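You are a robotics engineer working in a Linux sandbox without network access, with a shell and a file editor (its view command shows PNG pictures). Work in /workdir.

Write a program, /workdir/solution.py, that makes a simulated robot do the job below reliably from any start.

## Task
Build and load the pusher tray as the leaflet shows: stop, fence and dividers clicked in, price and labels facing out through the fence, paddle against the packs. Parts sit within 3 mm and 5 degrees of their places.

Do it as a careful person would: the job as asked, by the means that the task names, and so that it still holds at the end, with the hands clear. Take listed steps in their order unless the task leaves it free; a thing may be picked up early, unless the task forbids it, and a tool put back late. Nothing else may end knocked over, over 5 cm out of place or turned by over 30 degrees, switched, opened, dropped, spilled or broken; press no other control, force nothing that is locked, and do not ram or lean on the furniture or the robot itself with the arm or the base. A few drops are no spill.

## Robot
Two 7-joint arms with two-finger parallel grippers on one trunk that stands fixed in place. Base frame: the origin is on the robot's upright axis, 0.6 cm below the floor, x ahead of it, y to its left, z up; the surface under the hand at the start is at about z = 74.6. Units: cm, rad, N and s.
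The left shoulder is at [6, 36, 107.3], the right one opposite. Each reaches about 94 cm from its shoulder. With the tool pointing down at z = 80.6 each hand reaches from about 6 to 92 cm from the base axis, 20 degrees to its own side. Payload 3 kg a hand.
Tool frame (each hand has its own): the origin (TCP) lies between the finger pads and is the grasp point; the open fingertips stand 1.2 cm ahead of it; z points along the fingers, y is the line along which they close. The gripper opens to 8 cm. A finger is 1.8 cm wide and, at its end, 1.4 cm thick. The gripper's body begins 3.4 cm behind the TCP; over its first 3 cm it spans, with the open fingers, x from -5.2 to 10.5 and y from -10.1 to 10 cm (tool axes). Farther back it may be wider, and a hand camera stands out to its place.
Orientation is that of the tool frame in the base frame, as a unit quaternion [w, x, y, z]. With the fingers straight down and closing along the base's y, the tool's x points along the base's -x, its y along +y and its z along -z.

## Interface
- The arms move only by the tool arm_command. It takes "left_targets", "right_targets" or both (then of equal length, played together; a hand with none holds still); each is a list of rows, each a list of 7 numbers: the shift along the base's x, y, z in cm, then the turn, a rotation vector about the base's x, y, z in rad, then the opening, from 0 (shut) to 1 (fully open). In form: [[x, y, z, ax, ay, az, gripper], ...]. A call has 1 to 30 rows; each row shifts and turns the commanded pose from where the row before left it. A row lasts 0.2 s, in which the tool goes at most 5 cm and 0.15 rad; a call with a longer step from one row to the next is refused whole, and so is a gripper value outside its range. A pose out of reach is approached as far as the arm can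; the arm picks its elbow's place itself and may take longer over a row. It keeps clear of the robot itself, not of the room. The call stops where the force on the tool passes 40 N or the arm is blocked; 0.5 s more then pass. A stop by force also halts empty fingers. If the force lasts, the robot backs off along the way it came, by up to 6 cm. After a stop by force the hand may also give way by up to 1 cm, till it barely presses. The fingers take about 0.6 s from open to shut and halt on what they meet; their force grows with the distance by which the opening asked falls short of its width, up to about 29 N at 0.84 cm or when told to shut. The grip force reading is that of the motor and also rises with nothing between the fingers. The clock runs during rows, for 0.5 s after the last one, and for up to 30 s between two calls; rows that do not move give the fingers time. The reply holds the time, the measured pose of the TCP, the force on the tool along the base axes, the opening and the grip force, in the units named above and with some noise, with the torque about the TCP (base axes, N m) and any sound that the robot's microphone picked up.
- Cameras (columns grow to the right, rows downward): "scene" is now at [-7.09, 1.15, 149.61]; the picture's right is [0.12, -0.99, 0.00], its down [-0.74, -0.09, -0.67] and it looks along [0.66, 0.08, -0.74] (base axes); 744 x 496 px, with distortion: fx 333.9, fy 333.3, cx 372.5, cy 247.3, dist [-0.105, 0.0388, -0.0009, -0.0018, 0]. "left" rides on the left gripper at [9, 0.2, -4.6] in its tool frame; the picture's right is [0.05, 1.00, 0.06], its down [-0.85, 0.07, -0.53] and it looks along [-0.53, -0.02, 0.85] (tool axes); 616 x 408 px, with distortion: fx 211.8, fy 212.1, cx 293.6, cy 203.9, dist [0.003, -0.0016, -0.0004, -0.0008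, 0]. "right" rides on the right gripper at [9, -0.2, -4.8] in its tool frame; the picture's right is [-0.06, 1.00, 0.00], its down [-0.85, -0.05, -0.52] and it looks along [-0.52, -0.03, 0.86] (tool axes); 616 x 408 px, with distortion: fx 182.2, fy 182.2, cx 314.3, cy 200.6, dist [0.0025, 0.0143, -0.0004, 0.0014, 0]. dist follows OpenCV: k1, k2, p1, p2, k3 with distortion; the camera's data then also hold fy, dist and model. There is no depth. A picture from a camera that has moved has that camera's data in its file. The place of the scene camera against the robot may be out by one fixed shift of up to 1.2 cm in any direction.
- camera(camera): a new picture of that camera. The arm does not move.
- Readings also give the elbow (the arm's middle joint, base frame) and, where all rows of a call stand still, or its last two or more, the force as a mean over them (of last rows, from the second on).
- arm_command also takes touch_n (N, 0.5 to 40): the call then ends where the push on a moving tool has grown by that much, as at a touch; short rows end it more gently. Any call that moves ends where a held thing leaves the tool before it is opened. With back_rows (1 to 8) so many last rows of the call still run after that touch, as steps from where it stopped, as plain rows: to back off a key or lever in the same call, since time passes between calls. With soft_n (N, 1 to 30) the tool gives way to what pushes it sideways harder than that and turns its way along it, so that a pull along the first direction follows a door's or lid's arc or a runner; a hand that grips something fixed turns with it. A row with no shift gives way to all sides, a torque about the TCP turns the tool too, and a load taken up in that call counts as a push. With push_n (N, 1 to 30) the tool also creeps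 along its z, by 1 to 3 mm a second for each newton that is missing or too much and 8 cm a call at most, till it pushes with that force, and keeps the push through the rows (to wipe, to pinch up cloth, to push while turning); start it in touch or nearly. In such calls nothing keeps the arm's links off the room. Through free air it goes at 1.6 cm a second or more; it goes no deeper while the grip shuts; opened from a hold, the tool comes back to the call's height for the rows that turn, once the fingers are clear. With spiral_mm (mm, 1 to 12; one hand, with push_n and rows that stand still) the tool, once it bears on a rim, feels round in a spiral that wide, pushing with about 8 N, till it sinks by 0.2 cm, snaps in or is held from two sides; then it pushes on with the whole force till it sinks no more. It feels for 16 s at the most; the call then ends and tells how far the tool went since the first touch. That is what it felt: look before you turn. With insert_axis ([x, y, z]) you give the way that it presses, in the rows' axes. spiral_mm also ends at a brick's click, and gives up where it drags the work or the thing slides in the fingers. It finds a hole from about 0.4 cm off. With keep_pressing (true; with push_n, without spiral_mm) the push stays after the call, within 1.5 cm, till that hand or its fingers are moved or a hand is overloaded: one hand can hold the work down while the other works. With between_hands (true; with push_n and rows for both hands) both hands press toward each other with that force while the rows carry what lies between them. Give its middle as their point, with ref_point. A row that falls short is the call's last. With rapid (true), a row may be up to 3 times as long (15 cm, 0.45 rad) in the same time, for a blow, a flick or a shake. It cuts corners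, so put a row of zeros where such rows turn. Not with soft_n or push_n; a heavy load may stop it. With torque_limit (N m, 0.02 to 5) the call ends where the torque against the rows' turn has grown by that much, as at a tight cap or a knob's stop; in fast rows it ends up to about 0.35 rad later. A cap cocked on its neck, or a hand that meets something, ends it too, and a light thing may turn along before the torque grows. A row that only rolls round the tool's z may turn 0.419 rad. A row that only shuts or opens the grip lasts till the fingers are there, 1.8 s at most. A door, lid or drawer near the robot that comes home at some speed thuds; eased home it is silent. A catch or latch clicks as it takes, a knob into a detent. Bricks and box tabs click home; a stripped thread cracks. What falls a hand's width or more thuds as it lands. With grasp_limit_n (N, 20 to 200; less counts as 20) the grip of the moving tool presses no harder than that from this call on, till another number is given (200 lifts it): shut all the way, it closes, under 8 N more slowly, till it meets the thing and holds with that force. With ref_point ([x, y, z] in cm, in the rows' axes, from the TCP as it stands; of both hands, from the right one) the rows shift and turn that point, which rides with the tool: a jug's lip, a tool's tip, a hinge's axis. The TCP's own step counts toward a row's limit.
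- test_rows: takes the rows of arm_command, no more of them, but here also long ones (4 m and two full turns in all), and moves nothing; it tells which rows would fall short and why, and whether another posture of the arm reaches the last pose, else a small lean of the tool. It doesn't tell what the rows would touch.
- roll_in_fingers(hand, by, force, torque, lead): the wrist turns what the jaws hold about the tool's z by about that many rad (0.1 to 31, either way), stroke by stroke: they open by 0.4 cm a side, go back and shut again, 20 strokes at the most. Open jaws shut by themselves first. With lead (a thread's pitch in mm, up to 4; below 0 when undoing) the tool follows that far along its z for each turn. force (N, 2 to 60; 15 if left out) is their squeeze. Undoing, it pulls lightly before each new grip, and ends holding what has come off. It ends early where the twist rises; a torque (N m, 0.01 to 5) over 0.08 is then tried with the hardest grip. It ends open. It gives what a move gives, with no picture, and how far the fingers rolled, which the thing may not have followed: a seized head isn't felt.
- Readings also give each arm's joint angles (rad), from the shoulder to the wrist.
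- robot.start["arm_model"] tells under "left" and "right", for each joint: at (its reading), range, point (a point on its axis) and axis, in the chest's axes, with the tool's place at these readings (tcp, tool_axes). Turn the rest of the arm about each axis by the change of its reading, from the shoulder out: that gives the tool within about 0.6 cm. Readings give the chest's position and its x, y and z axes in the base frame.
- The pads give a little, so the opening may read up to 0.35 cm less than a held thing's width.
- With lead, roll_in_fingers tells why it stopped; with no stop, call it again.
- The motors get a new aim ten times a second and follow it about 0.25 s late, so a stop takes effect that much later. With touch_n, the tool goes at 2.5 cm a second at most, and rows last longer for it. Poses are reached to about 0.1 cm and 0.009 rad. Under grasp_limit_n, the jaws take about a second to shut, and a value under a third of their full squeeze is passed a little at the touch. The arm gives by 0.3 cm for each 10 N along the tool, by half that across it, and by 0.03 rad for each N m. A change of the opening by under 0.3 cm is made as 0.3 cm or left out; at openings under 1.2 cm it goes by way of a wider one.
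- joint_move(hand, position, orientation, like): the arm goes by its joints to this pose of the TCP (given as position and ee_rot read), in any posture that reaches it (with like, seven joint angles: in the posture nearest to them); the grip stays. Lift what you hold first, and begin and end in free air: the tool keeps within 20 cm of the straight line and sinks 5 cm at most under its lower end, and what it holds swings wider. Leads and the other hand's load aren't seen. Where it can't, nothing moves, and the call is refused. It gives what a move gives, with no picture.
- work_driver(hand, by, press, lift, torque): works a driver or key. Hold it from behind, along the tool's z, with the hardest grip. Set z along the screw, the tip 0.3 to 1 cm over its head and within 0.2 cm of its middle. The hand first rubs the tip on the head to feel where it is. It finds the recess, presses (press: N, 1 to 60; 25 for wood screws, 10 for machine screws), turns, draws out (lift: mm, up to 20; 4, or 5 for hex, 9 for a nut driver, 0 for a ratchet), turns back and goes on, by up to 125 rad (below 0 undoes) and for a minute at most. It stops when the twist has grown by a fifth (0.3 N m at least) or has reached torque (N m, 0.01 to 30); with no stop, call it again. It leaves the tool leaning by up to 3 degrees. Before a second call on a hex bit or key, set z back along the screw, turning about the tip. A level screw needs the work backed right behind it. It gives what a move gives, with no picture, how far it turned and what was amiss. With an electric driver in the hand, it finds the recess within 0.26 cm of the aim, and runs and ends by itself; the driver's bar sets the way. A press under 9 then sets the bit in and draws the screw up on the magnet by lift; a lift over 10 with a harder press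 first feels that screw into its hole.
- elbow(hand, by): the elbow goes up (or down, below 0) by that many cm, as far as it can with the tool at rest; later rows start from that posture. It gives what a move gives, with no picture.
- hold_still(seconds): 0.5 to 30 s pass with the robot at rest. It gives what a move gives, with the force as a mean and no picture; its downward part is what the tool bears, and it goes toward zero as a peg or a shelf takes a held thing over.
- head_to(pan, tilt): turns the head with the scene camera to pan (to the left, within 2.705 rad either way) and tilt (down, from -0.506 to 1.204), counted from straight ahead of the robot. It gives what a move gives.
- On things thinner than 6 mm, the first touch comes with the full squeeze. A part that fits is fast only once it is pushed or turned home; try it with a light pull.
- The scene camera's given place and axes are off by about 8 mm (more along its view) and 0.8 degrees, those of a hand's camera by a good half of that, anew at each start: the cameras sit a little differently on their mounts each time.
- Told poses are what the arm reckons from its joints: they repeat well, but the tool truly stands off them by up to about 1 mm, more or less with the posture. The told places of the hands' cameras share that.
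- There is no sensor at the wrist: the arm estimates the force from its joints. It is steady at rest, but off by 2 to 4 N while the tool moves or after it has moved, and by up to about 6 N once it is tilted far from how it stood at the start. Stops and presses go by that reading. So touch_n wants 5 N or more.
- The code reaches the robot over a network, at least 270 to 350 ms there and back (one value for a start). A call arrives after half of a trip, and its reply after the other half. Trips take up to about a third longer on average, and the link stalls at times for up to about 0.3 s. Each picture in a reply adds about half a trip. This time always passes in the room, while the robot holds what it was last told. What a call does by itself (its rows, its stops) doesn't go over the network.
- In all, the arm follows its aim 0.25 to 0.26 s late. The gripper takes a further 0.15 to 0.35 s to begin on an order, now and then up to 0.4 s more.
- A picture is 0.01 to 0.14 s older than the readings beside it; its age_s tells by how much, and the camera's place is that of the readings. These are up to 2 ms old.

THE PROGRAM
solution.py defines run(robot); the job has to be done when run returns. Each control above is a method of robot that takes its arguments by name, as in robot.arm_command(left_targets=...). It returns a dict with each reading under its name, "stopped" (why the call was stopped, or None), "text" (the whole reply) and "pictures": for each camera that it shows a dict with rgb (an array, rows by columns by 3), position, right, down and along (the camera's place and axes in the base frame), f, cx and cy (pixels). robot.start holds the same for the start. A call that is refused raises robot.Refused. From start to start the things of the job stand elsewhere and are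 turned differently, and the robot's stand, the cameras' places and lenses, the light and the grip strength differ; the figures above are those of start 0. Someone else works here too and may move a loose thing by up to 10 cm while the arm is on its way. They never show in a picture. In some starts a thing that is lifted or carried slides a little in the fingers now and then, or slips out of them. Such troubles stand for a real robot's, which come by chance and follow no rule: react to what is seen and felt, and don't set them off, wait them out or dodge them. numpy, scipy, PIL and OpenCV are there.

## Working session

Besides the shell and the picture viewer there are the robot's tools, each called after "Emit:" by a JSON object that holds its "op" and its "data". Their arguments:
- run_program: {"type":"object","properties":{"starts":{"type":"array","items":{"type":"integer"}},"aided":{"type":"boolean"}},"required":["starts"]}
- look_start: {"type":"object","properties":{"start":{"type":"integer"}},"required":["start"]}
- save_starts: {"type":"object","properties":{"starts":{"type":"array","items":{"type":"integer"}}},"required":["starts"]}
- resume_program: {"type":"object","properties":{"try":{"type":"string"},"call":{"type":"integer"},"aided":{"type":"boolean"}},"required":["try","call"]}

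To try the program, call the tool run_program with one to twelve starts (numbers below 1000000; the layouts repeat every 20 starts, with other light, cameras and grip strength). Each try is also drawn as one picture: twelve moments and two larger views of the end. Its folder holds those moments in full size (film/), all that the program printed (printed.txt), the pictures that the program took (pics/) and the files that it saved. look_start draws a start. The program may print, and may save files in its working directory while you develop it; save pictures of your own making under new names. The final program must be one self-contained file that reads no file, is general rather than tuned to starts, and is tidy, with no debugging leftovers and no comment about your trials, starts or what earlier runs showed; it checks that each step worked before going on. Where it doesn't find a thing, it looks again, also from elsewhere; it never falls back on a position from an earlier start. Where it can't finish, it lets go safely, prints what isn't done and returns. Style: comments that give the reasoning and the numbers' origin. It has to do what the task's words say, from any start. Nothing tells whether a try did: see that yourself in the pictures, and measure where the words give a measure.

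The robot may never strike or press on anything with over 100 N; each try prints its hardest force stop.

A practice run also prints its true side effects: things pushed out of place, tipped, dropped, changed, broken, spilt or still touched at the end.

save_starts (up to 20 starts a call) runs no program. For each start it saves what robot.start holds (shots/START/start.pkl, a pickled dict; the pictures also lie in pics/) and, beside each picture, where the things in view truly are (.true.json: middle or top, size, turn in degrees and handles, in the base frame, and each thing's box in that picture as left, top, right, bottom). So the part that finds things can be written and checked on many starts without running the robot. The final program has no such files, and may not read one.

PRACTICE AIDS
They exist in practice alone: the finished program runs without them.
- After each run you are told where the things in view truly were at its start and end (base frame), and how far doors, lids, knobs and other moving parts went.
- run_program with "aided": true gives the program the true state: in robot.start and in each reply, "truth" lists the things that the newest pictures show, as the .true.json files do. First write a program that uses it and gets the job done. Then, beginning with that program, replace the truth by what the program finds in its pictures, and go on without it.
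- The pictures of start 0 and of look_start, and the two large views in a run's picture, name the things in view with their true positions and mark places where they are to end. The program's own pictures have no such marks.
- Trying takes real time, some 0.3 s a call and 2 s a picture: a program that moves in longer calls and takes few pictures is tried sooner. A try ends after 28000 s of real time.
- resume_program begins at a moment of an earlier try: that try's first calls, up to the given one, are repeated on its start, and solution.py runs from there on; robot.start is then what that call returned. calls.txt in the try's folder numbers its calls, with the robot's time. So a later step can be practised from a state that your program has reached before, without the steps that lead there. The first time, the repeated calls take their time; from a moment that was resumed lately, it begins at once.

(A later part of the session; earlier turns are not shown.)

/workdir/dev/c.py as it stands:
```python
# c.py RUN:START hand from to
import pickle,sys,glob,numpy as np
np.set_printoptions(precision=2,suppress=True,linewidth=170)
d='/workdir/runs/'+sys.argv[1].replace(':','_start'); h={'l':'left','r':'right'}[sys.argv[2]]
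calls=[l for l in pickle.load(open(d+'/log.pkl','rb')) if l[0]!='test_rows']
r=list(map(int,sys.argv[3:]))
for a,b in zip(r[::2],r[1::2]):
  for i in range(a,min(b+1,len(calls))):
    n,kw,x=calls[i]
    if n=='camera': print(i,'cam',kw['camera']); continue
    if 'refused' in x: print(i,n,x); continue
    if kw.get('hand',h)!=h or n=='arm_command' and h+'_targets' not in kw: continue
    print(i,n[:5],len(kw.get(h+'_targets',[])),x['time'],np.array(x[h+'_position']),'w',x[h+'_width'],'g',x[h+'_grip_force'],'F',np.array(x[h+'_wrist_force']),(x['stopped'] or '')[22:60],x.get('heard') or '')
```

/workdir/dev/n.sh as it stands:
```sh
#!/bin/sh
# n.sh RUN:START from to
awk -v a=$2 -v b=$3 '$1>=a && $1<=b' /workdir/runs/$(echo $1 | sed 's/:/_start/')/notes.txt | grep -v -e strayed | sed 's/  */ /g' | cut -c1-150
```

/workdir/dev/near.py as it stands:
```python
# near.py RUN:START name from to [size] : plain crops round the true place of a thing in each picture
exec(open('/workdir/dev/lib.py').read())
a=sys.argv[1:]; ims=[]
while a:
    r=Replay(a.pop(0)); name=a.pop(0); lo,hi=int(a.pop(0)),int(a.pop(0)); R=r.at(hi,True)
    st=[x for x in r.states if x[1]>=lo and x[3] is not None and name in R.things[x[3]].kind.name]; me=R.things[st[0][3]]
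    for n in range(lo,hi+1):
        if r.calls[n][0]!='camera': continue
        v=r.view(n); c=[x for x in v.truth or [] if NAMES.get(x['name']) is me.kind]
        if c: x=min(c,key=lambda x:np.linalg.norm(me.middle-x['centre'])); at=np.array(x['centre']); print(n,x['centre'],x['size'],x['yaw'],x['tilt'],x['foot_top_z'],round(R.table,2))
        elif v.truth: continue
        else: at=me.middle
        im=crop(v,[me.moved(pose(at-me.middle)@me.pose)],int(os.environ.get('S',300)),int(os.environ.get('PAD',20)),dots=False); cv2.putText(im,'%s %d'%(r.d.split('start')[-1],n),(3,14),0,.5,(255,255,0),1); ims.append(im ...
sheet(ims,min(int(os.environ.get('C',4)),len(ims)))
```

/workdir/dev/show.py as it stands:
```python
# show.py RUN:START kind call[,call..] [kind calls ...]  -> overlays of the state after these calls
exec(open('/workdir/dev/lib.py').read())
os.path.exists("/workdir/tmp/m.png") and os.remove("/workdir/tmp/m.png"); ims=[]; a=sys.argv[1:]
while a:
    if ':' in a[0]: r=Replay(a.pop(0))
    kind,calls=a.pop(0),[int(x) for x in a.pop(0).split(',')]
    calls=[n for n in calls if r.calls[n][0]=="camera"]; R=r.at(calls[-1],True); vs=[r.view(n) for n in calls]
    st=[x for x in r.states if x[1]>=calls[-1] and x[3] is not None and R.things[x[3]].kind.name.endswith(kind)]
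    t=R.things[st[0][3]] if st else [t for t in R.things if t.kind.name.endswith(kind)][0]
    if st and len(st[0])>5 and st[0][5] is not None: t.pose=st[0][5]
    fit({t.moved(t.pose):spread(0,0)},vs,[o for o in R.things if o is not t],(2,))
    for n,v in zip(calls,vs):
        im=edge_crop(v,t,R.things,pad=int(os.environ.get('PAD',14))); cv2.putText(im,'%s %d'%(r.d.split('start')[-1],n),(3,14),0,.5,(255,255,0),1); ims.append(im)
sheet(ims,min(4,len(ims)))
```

View /workdir/tmp/m.png

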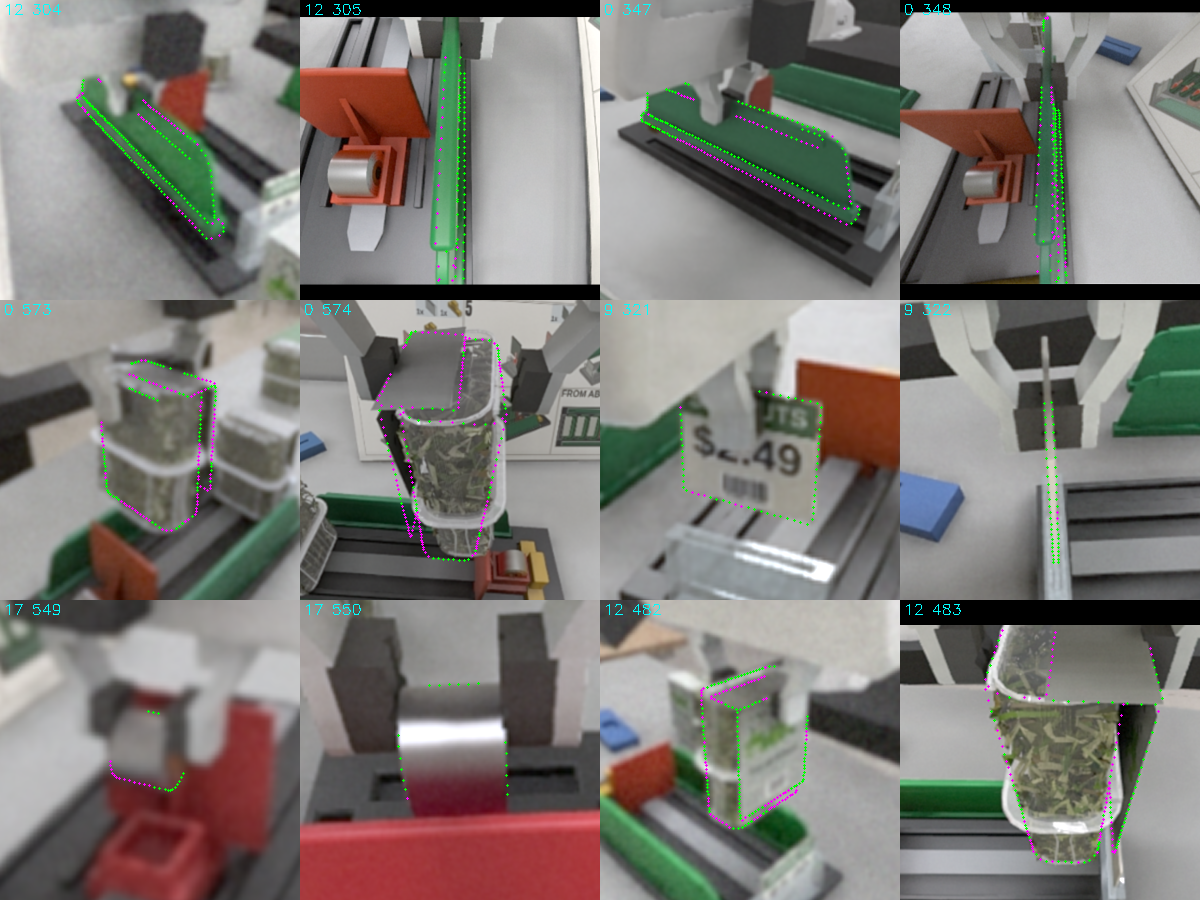

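```bash
cd /workdir && cat src/f_plan.py; sh dev/n.sh 018:17 160 560 | grep -v -e 'confirm track' | cut -c1-100
```

```text
# ---------------------------------------------------------------------------------------------
# Choosing grasps. A thing that lies on the wrong face, or within the wrong arm's reach, is set
# down on the way and taken anew; a pack that leaves the hand no room is set aside first.
# ---------------------------------------------------------------------------------------------

FINGERTIP = 1.2     # ahead of the TCP
SLACK = 0.6         # least room between open fingers and a thing, both sides together
BRUSHING = 0.6      # a hand that comes nearer than this to a pack might knock it over
RUN_UP = 0.5        # room between the fingertips and what they are about to push
DETOUR = 4.0        # cost of one more move; a barely usable grasp costs about as much

# grasp: the tool's pose in the thing's frame as it lies. hold: the thing's pose in the shut hand.
# taker: the move by which the other hand takes the thing over, if the place is in the air.
Move = collections.namedtuple("Move", "arm grasp hold width place final blockers taker", defaults=(None, False, [], None))


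class Grasps:
    """Tool poses in a thing's frame, each with the width between the fingers and a cost."""

    def __init__(self, rows):
        self.tools, self.widths, self.costs = map(np.array, zip(*rows))

    def move(self, arm, number, **more):
        return Move(arm, self.tools[number], inverse(self.tools[number]), self.widths[number])._replace(**more)


def pinches_of(thing):
    """Each pinch of the thing, from all round its closing axis, as far as the thing leaves room."""
    pad = np.array([(x, 0, z) for x in np.linspace(-0.8, 0.8, 7) for z in np.linspace(-0.4, 1.1, 7)])
    for point, axis, width, cost in thing.kind.pinches:
        width, ahead = width * thing.scale, np.roll(axis, 1)
        tools = [thing.sized(pose(point, np.c_[np.cross(y, ahead), y, ahead])) @ turn(angle * Y)
                 for y in (axis, -axis) for angle in np.arange(0, 360, 5) * DEG]
        # The hand has to stay clear of the thing's other parts even if it comes 2 mm off.
        centres, radii = hand_balls([T @ shift(x, 0, 0.15) for T in tools for x in (-0.15, 0.15)], width + 0.2)
        for tool, gap in zip(tools, (thing.body.gap(centres) - radii).reshape(len(tools), -1).min(axis=1)):
            covered = (thing.body.gap(carry(tool, pad + (width / 2 - 0.05) * Y)) < 0).mean() if gap > 0.03 else 0
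            if covered > 0.2:
                yield tool, width, cost + (1 - covered) ** 2


def presses_on(spot, angles=range(0, 360, 15), leans=range(-30, 31, 10)):
    """Poses of the shut hand with its fingertips on a spot, given as a pose whose z points out of the thing."""
    return Grasps((spot @ turn(angle * DEG * Z) @ DOWN @ turn(lean * DEG * Y) @ shift(0.8 * np.sign(lean), 0, -FINGERTIP),
                   0, abs(lean) / 8) for angle in angles for lean in leans)


def pushes_on(paddle, point):
    """Poses of the shut hand with its fingertips RUN_UP before or behind a point of the paddle."""
    spot, side = paddle.sized(pose(point)), np.sign(point[0])
    for lean, roll, way in itertools.product(np.arange(0, 41, 5) * DEG, np.arange(-20, 21, 5) * DEG, TWO_WAYS):
        # The two fingertips together are 1.8 cm long and 2.8 cm wide.
        tool = (spot @ shift(z=1.5 * abs(roll)) @ turn(roll * X) @ turn(side * lean * Y)
                @ shift(0.9 * side, 0, FINGERTIP) @ way @ DOWN)
        centres, radii = hand_balls(tool, 0)
        if (paddle.body.gap(centres) - radii - 0.2 * (radii > 1.2)).min() > -0.1:
            yield shift(side * RUN_UP) @ tool, 0, 12 * abs(roll)


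def grasp_costs(room, thing, grasps, places, movable=(), wanted=True, slant=0.4):
    """Cost of each grasp (place by arm by grasp) with the thing at each place; infinite where it can't be.

    slant is the sine of the angle by which the fingers may close off the level; at 1 the hand may point anywhere.
    """
    tools = np.reshape(places, (-1, 1, 4, 4)) @ grasps.tools
    costs = np.full((len(places), 2, len(grasps.tools)), np.inf)
    lean, off_level = np.arccos(np.clip(-tools[..., 2, 2], -1, 1)), abs(tools[..., 2, 1])
    place, grasp = np.nonzero(wanted & ((lean < 73 * DEG) & (off_level < slant) | (slant == 1)))
    centres, radii = hand_balls(tools[place, grasp], grasps.widths[grasp] + SLACK)
    over_table = (centres[..., 2] - radii).min(axis=1) - room.table
    usable = over_table > (-0.2 if thing.kind is DIVIDER else 0.1)     # beside a divider, the fingers feel for it
    gaps = np.zeros(len(place))
    others = room.besides(thing) if room.holder(thing) else room.things
    gaps[usable] = room.gaps_to([t for t in others if t not in (thing, *movable)], centres[usable], radii)
    usable &= gaps > 0.05
    if not usable.any():
        return costs
    place, grasp, centres = place[usable], grasp[usable], centres[usable]
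    base = grasps.costs[grasp] + lean[place, grasp] ** 2 + 0.3 / (gaps[usable] + 0.1) + 0.1 / np.maximum(over_table[usable], 0.1)
    for other in movable:
        gaps = room.gaps_to([other], centres, radii)
        base += np.where(gaps < BRUSHING, 1.5 * DETOUR, 0.2 * (FAR - gaps))
    for number, arm in enumerate(room.arms):
        joints, strain = arm.postures(tools[place, grasp])
        links, sizes = arm.balls(tools[place, grasp], joints, 0)
        links, sizes = links[:, len(radii):], sizes[len(radii):]
        gaps = np.minimum(room.gaps_to(room.things, links, sizes), (links[..., 2] - sizes).min(axis=1) - room.table)
        for T in arm.shunned:       # what went wrong once is not tried again while there is another way
            strain += 2 * (np.linalg.norm((tools[place, grasp] - T) * [3, 3, 3, 1], axis=(1, 2)) < 1)
        costs[place, number, grasp] = np.where(gaps > 1, base + 1.5 * strain, np.inf)
    return costs


def ways_to_take(thing):
    """How the thing may be taken to lie, in its own frame, and at what cost."""
    yield from ((way, 0) for way in thing.kind.ways)
    if thing.kind is CARD:
        # At the very end of the arm's reach the hand has to lean across the card. The fingers
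        # then tip the card, and its light holder rocks a little till the card is out.
        pinch = thing.sized(pose(CARD.pinches[0][0]))
        for angle in (-20, -15, -10, -5, 5, 10, 15, 20):
            yield pinch @ turn(angle * DEG * X) @ inverse(pinch), abs(angle) * DETOUR / 5


def plan(room, thing, goals, drawbacks=0, movable=()):
    """The next move on the cheapest way that takes the thing to one of the goals, each with its drawback; or None."""
    holder = room.holder(thing)
    rows = list(pinches_of(thing))
    grasps = Grasps(rows + [(inverse(holder.hold), holder.width, 0)] if holder else rows)
    ways, extra = map(np.array, zip(*ways_to_take(thing)))
    if holder:
        take = np.full((1, 2, len(grasps.tools)), np.inf)
        take[0, room.arms.index(holder), -1] = 0
    else:
        take = grasp_costs(room, thing, grasps, thing.pose @ ways, movable, slant=0.9) + extra[:, None, None]

    places = goals
    onward = put = grasp_costs(room, thing, grasps, goals, movable) + np.reshape(drawbacks, (-1, 1, 1))
    # A single stop needs only the grasps that work at either end; more stops need them all.
    at_ends = np.isfinite(np.concatenate([take, put])).any(axis=(0, 1))
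    for stops, wanted, worth in ((1, at_ends, DETOUR), (3, True, 3 * DETOUR)) if thing.kind is not CARD else ():
        if (take.min(axis=0) + onward.min(axis=0, initial=np.inf)).min() > take.min() + put.min(initial=np.inf) + worth:
            rests = room.resting_places(thing)
            there = grasp_costs(room, thing, grasps, rests, movable, wanted)
            if holder and np.isinf(there[..., -1]).all():
                # It has slid so that the hand would meet the table first: it is let go from just above.
                held = np.arange(len(grasps.tools)) == len(rows)
                there = np.minimum(there, grasp_costs(room, thing, grasps, up(1.5, np.array(rests)), movable, held))
            places, onward = goals + rests, put
            for _ in range(stops):
                remaining = (there + onward.min(axis=0)).min(axis=(1, 2)) + DETOUR
                onward = np.concatenate([put, there + remaining[:, None, None]])

    total = take.min(axis=0) + onward.min(axis=0, initial=np.inf)
    if np.isinf(total.min()):
        return plan_handover(room, thing, grasps, take[0], put.min(axis=0, initial=np.inf))
    arm, grasp = np.unravel_index(total.argmin(), total.shape)
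    way, place, tool = ways[take[:, arm, grasp].argmin()], onward[:, arm, grasp].argmin(), grasps.tools[grasp]
    hand = hand_balls([thing.pose @ way @ tool, places[place] @ tool], grasps.widths[grasp] + SLACK)
    plan.cost = (total.min(), take[:, arm, grasp].min())  # DEV
    return grasps.move(room.arms[arm], grasp, grasp=way @ tool, place=places[place], final=place < len(goals),
                       blockers=[other for other in movable if room.gaps_to([other], *hand).min() < BRUSHING])


def plan_handover(room, thing, grasps, take, put):
    """A divider on its side can't be turned up on the table: one hand holds it up, and the other takes it."""
    gives, gets = [np.isfinite(costs).any(axis=0) for costs in (take, put)]
    if thing.kind is not DIVIDER or not gives.any() or not gets.any():
        return None
    places = [shift(46, y, room.table + 25) @ turn(angle * DEG * Z) for y in (-8, 8) for angle in range(0, 360, 30)]
    give = (take + grasp_costs(room, thing, grasps, places, (), gives, slant=1))[..., gives]
    get = (put + grasp_costs(room, thing, grasps, places, (), gets))[..., gets]
    takers = hand_balls(grasps.tools[gets], 3)
    clear = [gaps_between(*takers, *hand_balls(tool, OPEN)) > PASSING for tool in grasps.tools[gives]]
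    total = give[..., None] + get[:, ::-1, None] + np.where(clear, 0, np.inf)
    for _ in range(40):
        place, number, first, second = np.unravel_index(total.argmin(), total.shape)
        if np.isinf(total.min()):
            break
        plan.cost = (total.min(), 0)  # DEV
        moves = [grasps.move(room.arms[number], np.flatnonzero(gives)[first], place=places[place]),
                 grasps.move(room.arms[1 - number], np.flatnonzero(gets)[second], place=places[place])]
        balls = [m.arm.balls(m.place @ m.grasp, m.arm.postures(m.place @ m.grasp)[0], m.width) for m in moves]
        if gaps_between(*balls[0], *balls[1]) > PASSING:
            return moves[0]._replace(taker=moves[1])
        total[place, number, first] = np.inf
    return None


def nudges(room, thing):
    """How fingertips on a thing's top can move it, as (their poses, the thing's poses on the way, drawback)."""
    if thing.kind is PACK and abs(thing.pose[2, 1]) > 0.8:
        # On its face a pack is too wide for the jaws. Fingertips that press toward a lower edge, 19
        # degrees off square so that they don't skid, can roll it over that edge; at 64 degrees it tips.
        side = np.sign(thing.pose[2, 1])
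        for z, inward, drawback in ((0, 1, 0), (9.5, -1, 2 * DETOUR)):
            edge, axis = thing.sized(shift(0, -2.3 * side, z)), -side * inward * X
            spot = thing.sized(shift(0, 2.3 * side, z + 2.2 * inward)) @ turn((19 * inward - 90) * side * DEG * X)
            yield (presses_on(spot @ shift(z=0.2), (90, 270), (0,)),
                   [thing.pose @ edge @ turn(angle * DEG * axis) @ inverse(edge) for angle in range(0, 81, 10)], drawback)
    top = np.r_[thing.middle[:2], carry(thing.pose, thing.body.corners)[:, 2].max()]
    drags = []
    for angle, length in itertools.product(np.arange(0, 360, 20) * DEG, (4, 8, 14)):
        path = [pose(turn(angle * Z)[:3, 0] * far) @ thing.pose for far in np.linspace(0, length, 8)]
        gaps, overhang = room.gaps_at(thing, path), room.overhang(carry(path[-1], thing.body.middle))
        if gaps.min() > min(gaps[0], 0.4) - 0.15 and overhang < max(room.overhang(thing.middle) - 2, -1.5):
            drags.append((path, 4 * DETOUR + room.crowding(thing, path[-1]) - gaps[-1] + max(overhang, 0)))
    for path, drawback in sorted(drags, key=lambda drag: drag[1])[:4]:
        yield presses_on(inverse(thing.pose) @ pose(top), leans=(-20, 0, 20)), path, drawback


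def card_costs(room, card, places, goal):
    """For each place of the card, the cost of taking it to the goal in one move, packs aside."""
    grasps, packs = Grasps(pinches_of(card)), room.of_kind(PACK)
    costs = grasp_costs(room, card, grasps, places, packs) + grasp_costs(room, card, grasps, [goal], packs)
    return costs.min(axis=(1, 2))


def within_one_reach(room, card, goal):
    return np.isfinite(card_costs(room, card, [card.pose @ way for way, _ in ways_to_take(card)], goal)).any()


def handing_places(room, card, goal):
    """Places for the card's holder from which one hand can take the card to the goal, with their costs."""
    places = room.resting_places(card.base)
    return places, card_costs(room, card, [T @ inverse(card.base.pose) @ card.pose for T in places], goal)
 162 345 grip spring 0.00 1.85 1.92 -0.07 0.03 0.04
 165 !!! Trouble: stopped in row 3 (right hand): the held thing left the tool; the commanded pose is
 173 361 search spring 
 179 370 search spring 
 198 404 search spring 
 220 441 search spring sup 0.61 mer 0.61 err(0.11 0.14 -0.20|82 t180) 
 220 441 reach spring 13.62
 225 460 touch -0.02 0.04 -0.07
 226 463 nudged spring 0.00 14.00 0.00 1.60 -0.60 0.20
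 228 !!! Trouble: there is no way to take the spring to its place as it lies
 236 478 search spring sup 0.69 mer 0.54 err(0.09 0.06 -0.15|2 t90) 
 236 478 plan spring 1.92 -1.00 1.00 0.00
 238 483 confirm spring sup 0.69 moved 0.05 2.8 err(0.03 0.07 -0.15|1 t90) 0.35 0.00
 240 489 confirm spring sup 0.79 moved 0.02 0.0 err(0.04 0.09 -0.15|1 t90) 0.40 0.00
 244 496 grip spring 1.00 2.97 1.92 0.02 -0.02 0.47
 244 !!! Trouble: the fingers missed the spring
 253 510 search spring 
 259 519 search spring 
 278 551 search spring sup 0.67 mer 0.49 err(0.09 0.03 -0.15|0 t90) 
 299 591 search spring 
 299 !!! Trouble: the spring is nowhere to be seen
 305 599 search spring sup 0.69 mer 0.48 err(0.05 0.07 -0.15|1 t90) 
 311 609 search spring 
 330 644 search spring sup 0.68 mer 0.49 err(0.06 0.03 -0.15|0 t90) 
 351 685 search spring 
 351 !!! Trouble: the spring is nowhere to be seen
 357 693 search spring sup 0.71 mer 0.49 err(0.06 0.07 -0.15|1 t90) 
 363 703 search spring 
 382 735 search spring sup 0.69 mer 0.48 err(0.08 0.02 -0.15|1 t90) 
 404 776 search spring 
 404 !!! Trouble: the spring is nowhere to be seen
 410 786 search spring sup 0.68 mer 0.47 err(0.06 0.06 -0.15|1 t90) 
 416 796 search spring sup 0.67 mer 0.45 err(0.04 0.05 -0.15|3 t90) 
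 435 829 search spring sup 0.72 mer 0.50 err(0.07 0.02 -0.15|1 t90) 
 435 829 plan spring 3.24 -1.00 1.00 0.00
 438 838 confirm spring sup 0.68 moved 0.03 1.0 err(0.05 0.05 -0.15|2 t90) 0.34 0.00
 440 843 confirm spring sup 0.73 moved 0.03 0.7 err(0.08 0.05 -0.15|1 t90) 0.37 0.00
 445 852 grip spring 1.00 2.94 1.92 0.02 -0.04 0.59
 445 !!! Trouble: the fingers missed the spring
 454 869 search spring 
 460 878 search spring 
 480 912 search spring sup 0.69 mer 0.46 err(0.06 0.02 -0.15|0 t90) 
 502 953 search spring 
 502 !!! Trouble: the spring is nowhere to be seen
 508 962 search spring sup 0.70 mer 0.46 err(0.05 0.06 -0.15|1 t90) 
 514 972 search spring 
 533 1005 search spring sup 0.66 mer 0.51 err(0.06 0.03 -0.15|0 t90) 
 533 1005 plan spring 4.92 -1.00 1.00 0.00
 535 1012 confirm spring sup 0.72 moved 0.03 0.6 err(0.06 0.06 -0.15|0 t90) 0.36 0.00
 537 1018 confirm spring sup 0.81 moved 0.03 0.4 err(0.04 0.08 -0.15|0 t90) 0.41 0.00
 542 1027 grip spring 0.00 1.85 1.92 0.03 0.07 0.44
 550 1040 load spring sup 0.57 moved 0.06 0.1 err(-0.02 -0.02 -0.06|0 t90) 0.57 0.90
 550 1040 confirm paddle sup 0.69 moved 0.14 0.1 err(0.02 0.09 -0.14|0 t0) 0.83 0.00
 559 1057 lower spring 0.00 -0.01 -0.05 0.18
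```

```bash
cd /workdir && python dev/c.py 018:17 r 162 166 241 244 441 445; OMP_NUM_THREADS=1 PAD=30 S=200 C=6 python dev/near.py 018:17 spring 166 198 018:17 spring 229 259 | awk 'NR%3==1'
```

```text
162 arm_c 1 344.9 [ 59.16 -35.    77.25] w 1.85 g 28.8 F [ 1.7 -0.8 -0.2]  
163 arm_c 4 346.5 [ 59.12 -35.    80.75] w 1.85 g 29.4 F [ 0.   1.6 -0.8]  
164 arm_c 3 348.0 [ 59.18 -35.03  86.74] w 0.0 g 22.6 F [ 1.5  0.7 -1.1] t hand): the held thing left the tool; 
165 hold_ 0 350.4 [ 59.2  -35.02  86.75] w 0.0 g 22.5 F [ 1.4  0.9 -0.9]  
166 arm_c 1 351.6 [ 59.2  -35.02  86.75] w 1.51 g 0.0 F [ 1.3  0.8 -0.8]  
241 arm_c 1 491.0 [ 64.11 -37.99  78.77] w 2.97 g 0.1 F [ 0.9  0.9 -1.3]  
242 arm_c 9 493.8 [ 64.05 -38.03  76.89] w 2.97 g 0.1 F [ 0.9  0.  -1.9] t hand): the force on the tool changed 
243 arm_c 2 495.2 [ 64.04 -38.06  76.89] w 2.97 g 0.1 F [ 1.1  0.  -1.4] t hand): the force on the tool changed 
244 arm_c 1 496.2 [ 64.06 -38.03  77.01] w 2.97 g 0.1 F [ 1.3  0.2 -0.9]  
441 arm_c 1 845.6 [ 64.05 -38.09  78.64] w 2.94 g 0.1 F [ 2.2  0.1 -1.8]  
442 arm_c 9 848.4 [ 64.1  -38.13  77.04] w 2.94 g 0.0 F [ 0.9  1.4 -0.1] t hand): the force on the tool changed 
443 arm_c 2 849.9 [ 64.09 -38.02  77.05] w 2.94 g 0.0 F [ 1.   1.4 -0.4] t hand): the force on the tool changed 
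444 arm_c 2 851.2 [ 64.09 -38.09  77.03] w 2.94 g 0.2 F [ 1.5  0.8 -1.1] t hand): the force on the tool changed 
445 arm_c 1 852.3 [ 64.1  -38.09  77.13] w 2.94 g 0.0 F [ 0.6  0.7 -0.9]  
169 [58.9, -33.4, 76.6] [2.5, 2.5, 1.9] 7.0 180 [75.7, 77.6] 74.0
175 [58.9, -33.4, 76.6] [2.5, 2.5, 1.9] 7.0 180 [75.7, 77.6] 74.0
183 [58.9, -33.4, 76.6] [2.5, 2.5, 1.9] 7.0 180 [75.7, 77.6] 74.0
189 [58.9, -33.4, 76.6] [2.5, 2.5, 1.9] 7.0 180 [75.7, 77.6] 74.0
196 [58.9, -33.4, 76.6] [2.5, 2.5, 1.9] 7.0 180 [75.7, 77.6] 74.0
234 [64.0, -38.1, 75.4] [2.5, 2.5, 1.9] 55.0 90 [73.6, 77.1] 74.0
240 [64.0, -38.1, 75.4] [2.5, 2.5, 1.9] 55.0 90 [73.6, 77.1] 74.0
253 [64.0, -38.1, 75.4] [2.5, 2.5, 1.9] 55.0 90 [73.6, 77.1] 74.0
259 [64.0, -38.1, 75.4] [2.5, 2.5, 1.9] 55.0 90 [73.6, 77.1] 74.0
```

View /workdir/tmp/m.png

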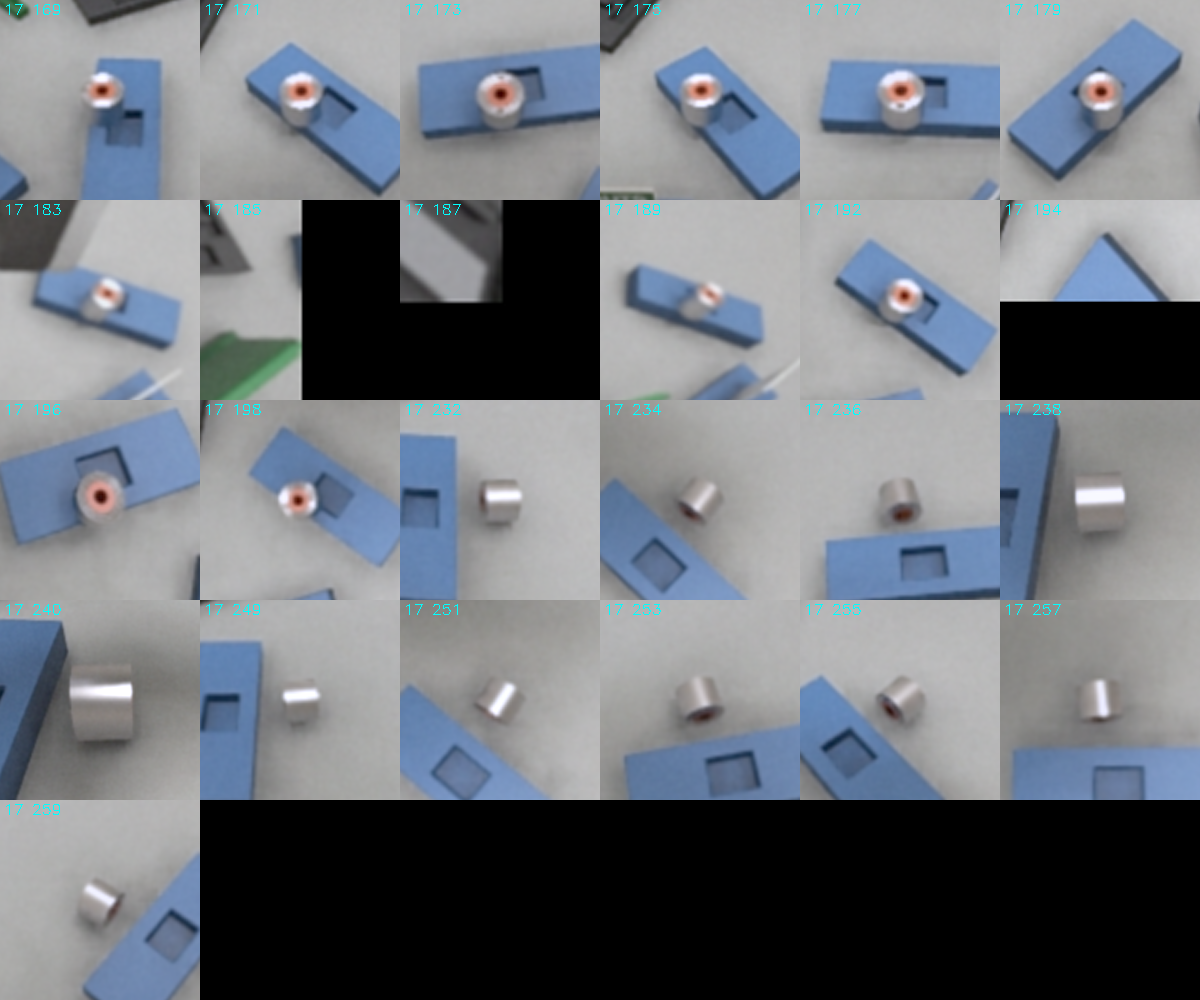

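```bash
cd /workdir && OMP_NUM_THREADS=1 PAD=12 python dev/show.py 018:0 pack 538 pack 541,542,543,544,545,546,547 pack 564 ; sh dev/n.sh 018:0 0 48 | grep 'search pack'; sh dev/n.sh 018:0 440 492 | grep -v 'confirm track'
```

```text
 46 84 search pack sup 0.73 mer 0.80 err(-0.02 -0.09 -0.01|0 t0) 
 46 84 search pack sup 0.69 mer 0.73 err(0.12 0.04 -0.05|0 t0) 
 46 84 search pack sup 0.61 mer 0.67 err(-0.03 -0.00 -0.04|0 t0) 
 46 84 search pack sup 0.73 mer 0.80 err(-0.02 -0.09 -0.01|0 t0) 
 46 84 search pack sup 0.70 mer 0.74 err(0.12 0.04 -0.04|0 t0) 
 46 84 search pack sup 0.61 mer 0.65 err(-0.03 -0.01 -0.04|1 t0) 
 442 823 grip pack 0.00 4.49 4.51 0.05 -0.02 -0.02
 450 836 load pack sup 0.61 moved 0.07 1.0 err(-0.03 -0.01 -0.07|1 t1) 0.61 0.86
 461 855 lower pack 0.00 0.06 -0.03 0.66
 463 861 wiggled pack 0.01 0.07 0.59
 468 872 lower pack 0.12 0.03 -0.05 0.59
 470 878 wiggled pack 0.01 -0.01 0.59
 480 895 lower pack -0.12 -0.03 -0.05 0.60
 482 901 wiggled pack -0.04 -0.02 0.60
 492 918 lower pack 0.24 0.01 -0.05 0.58
```

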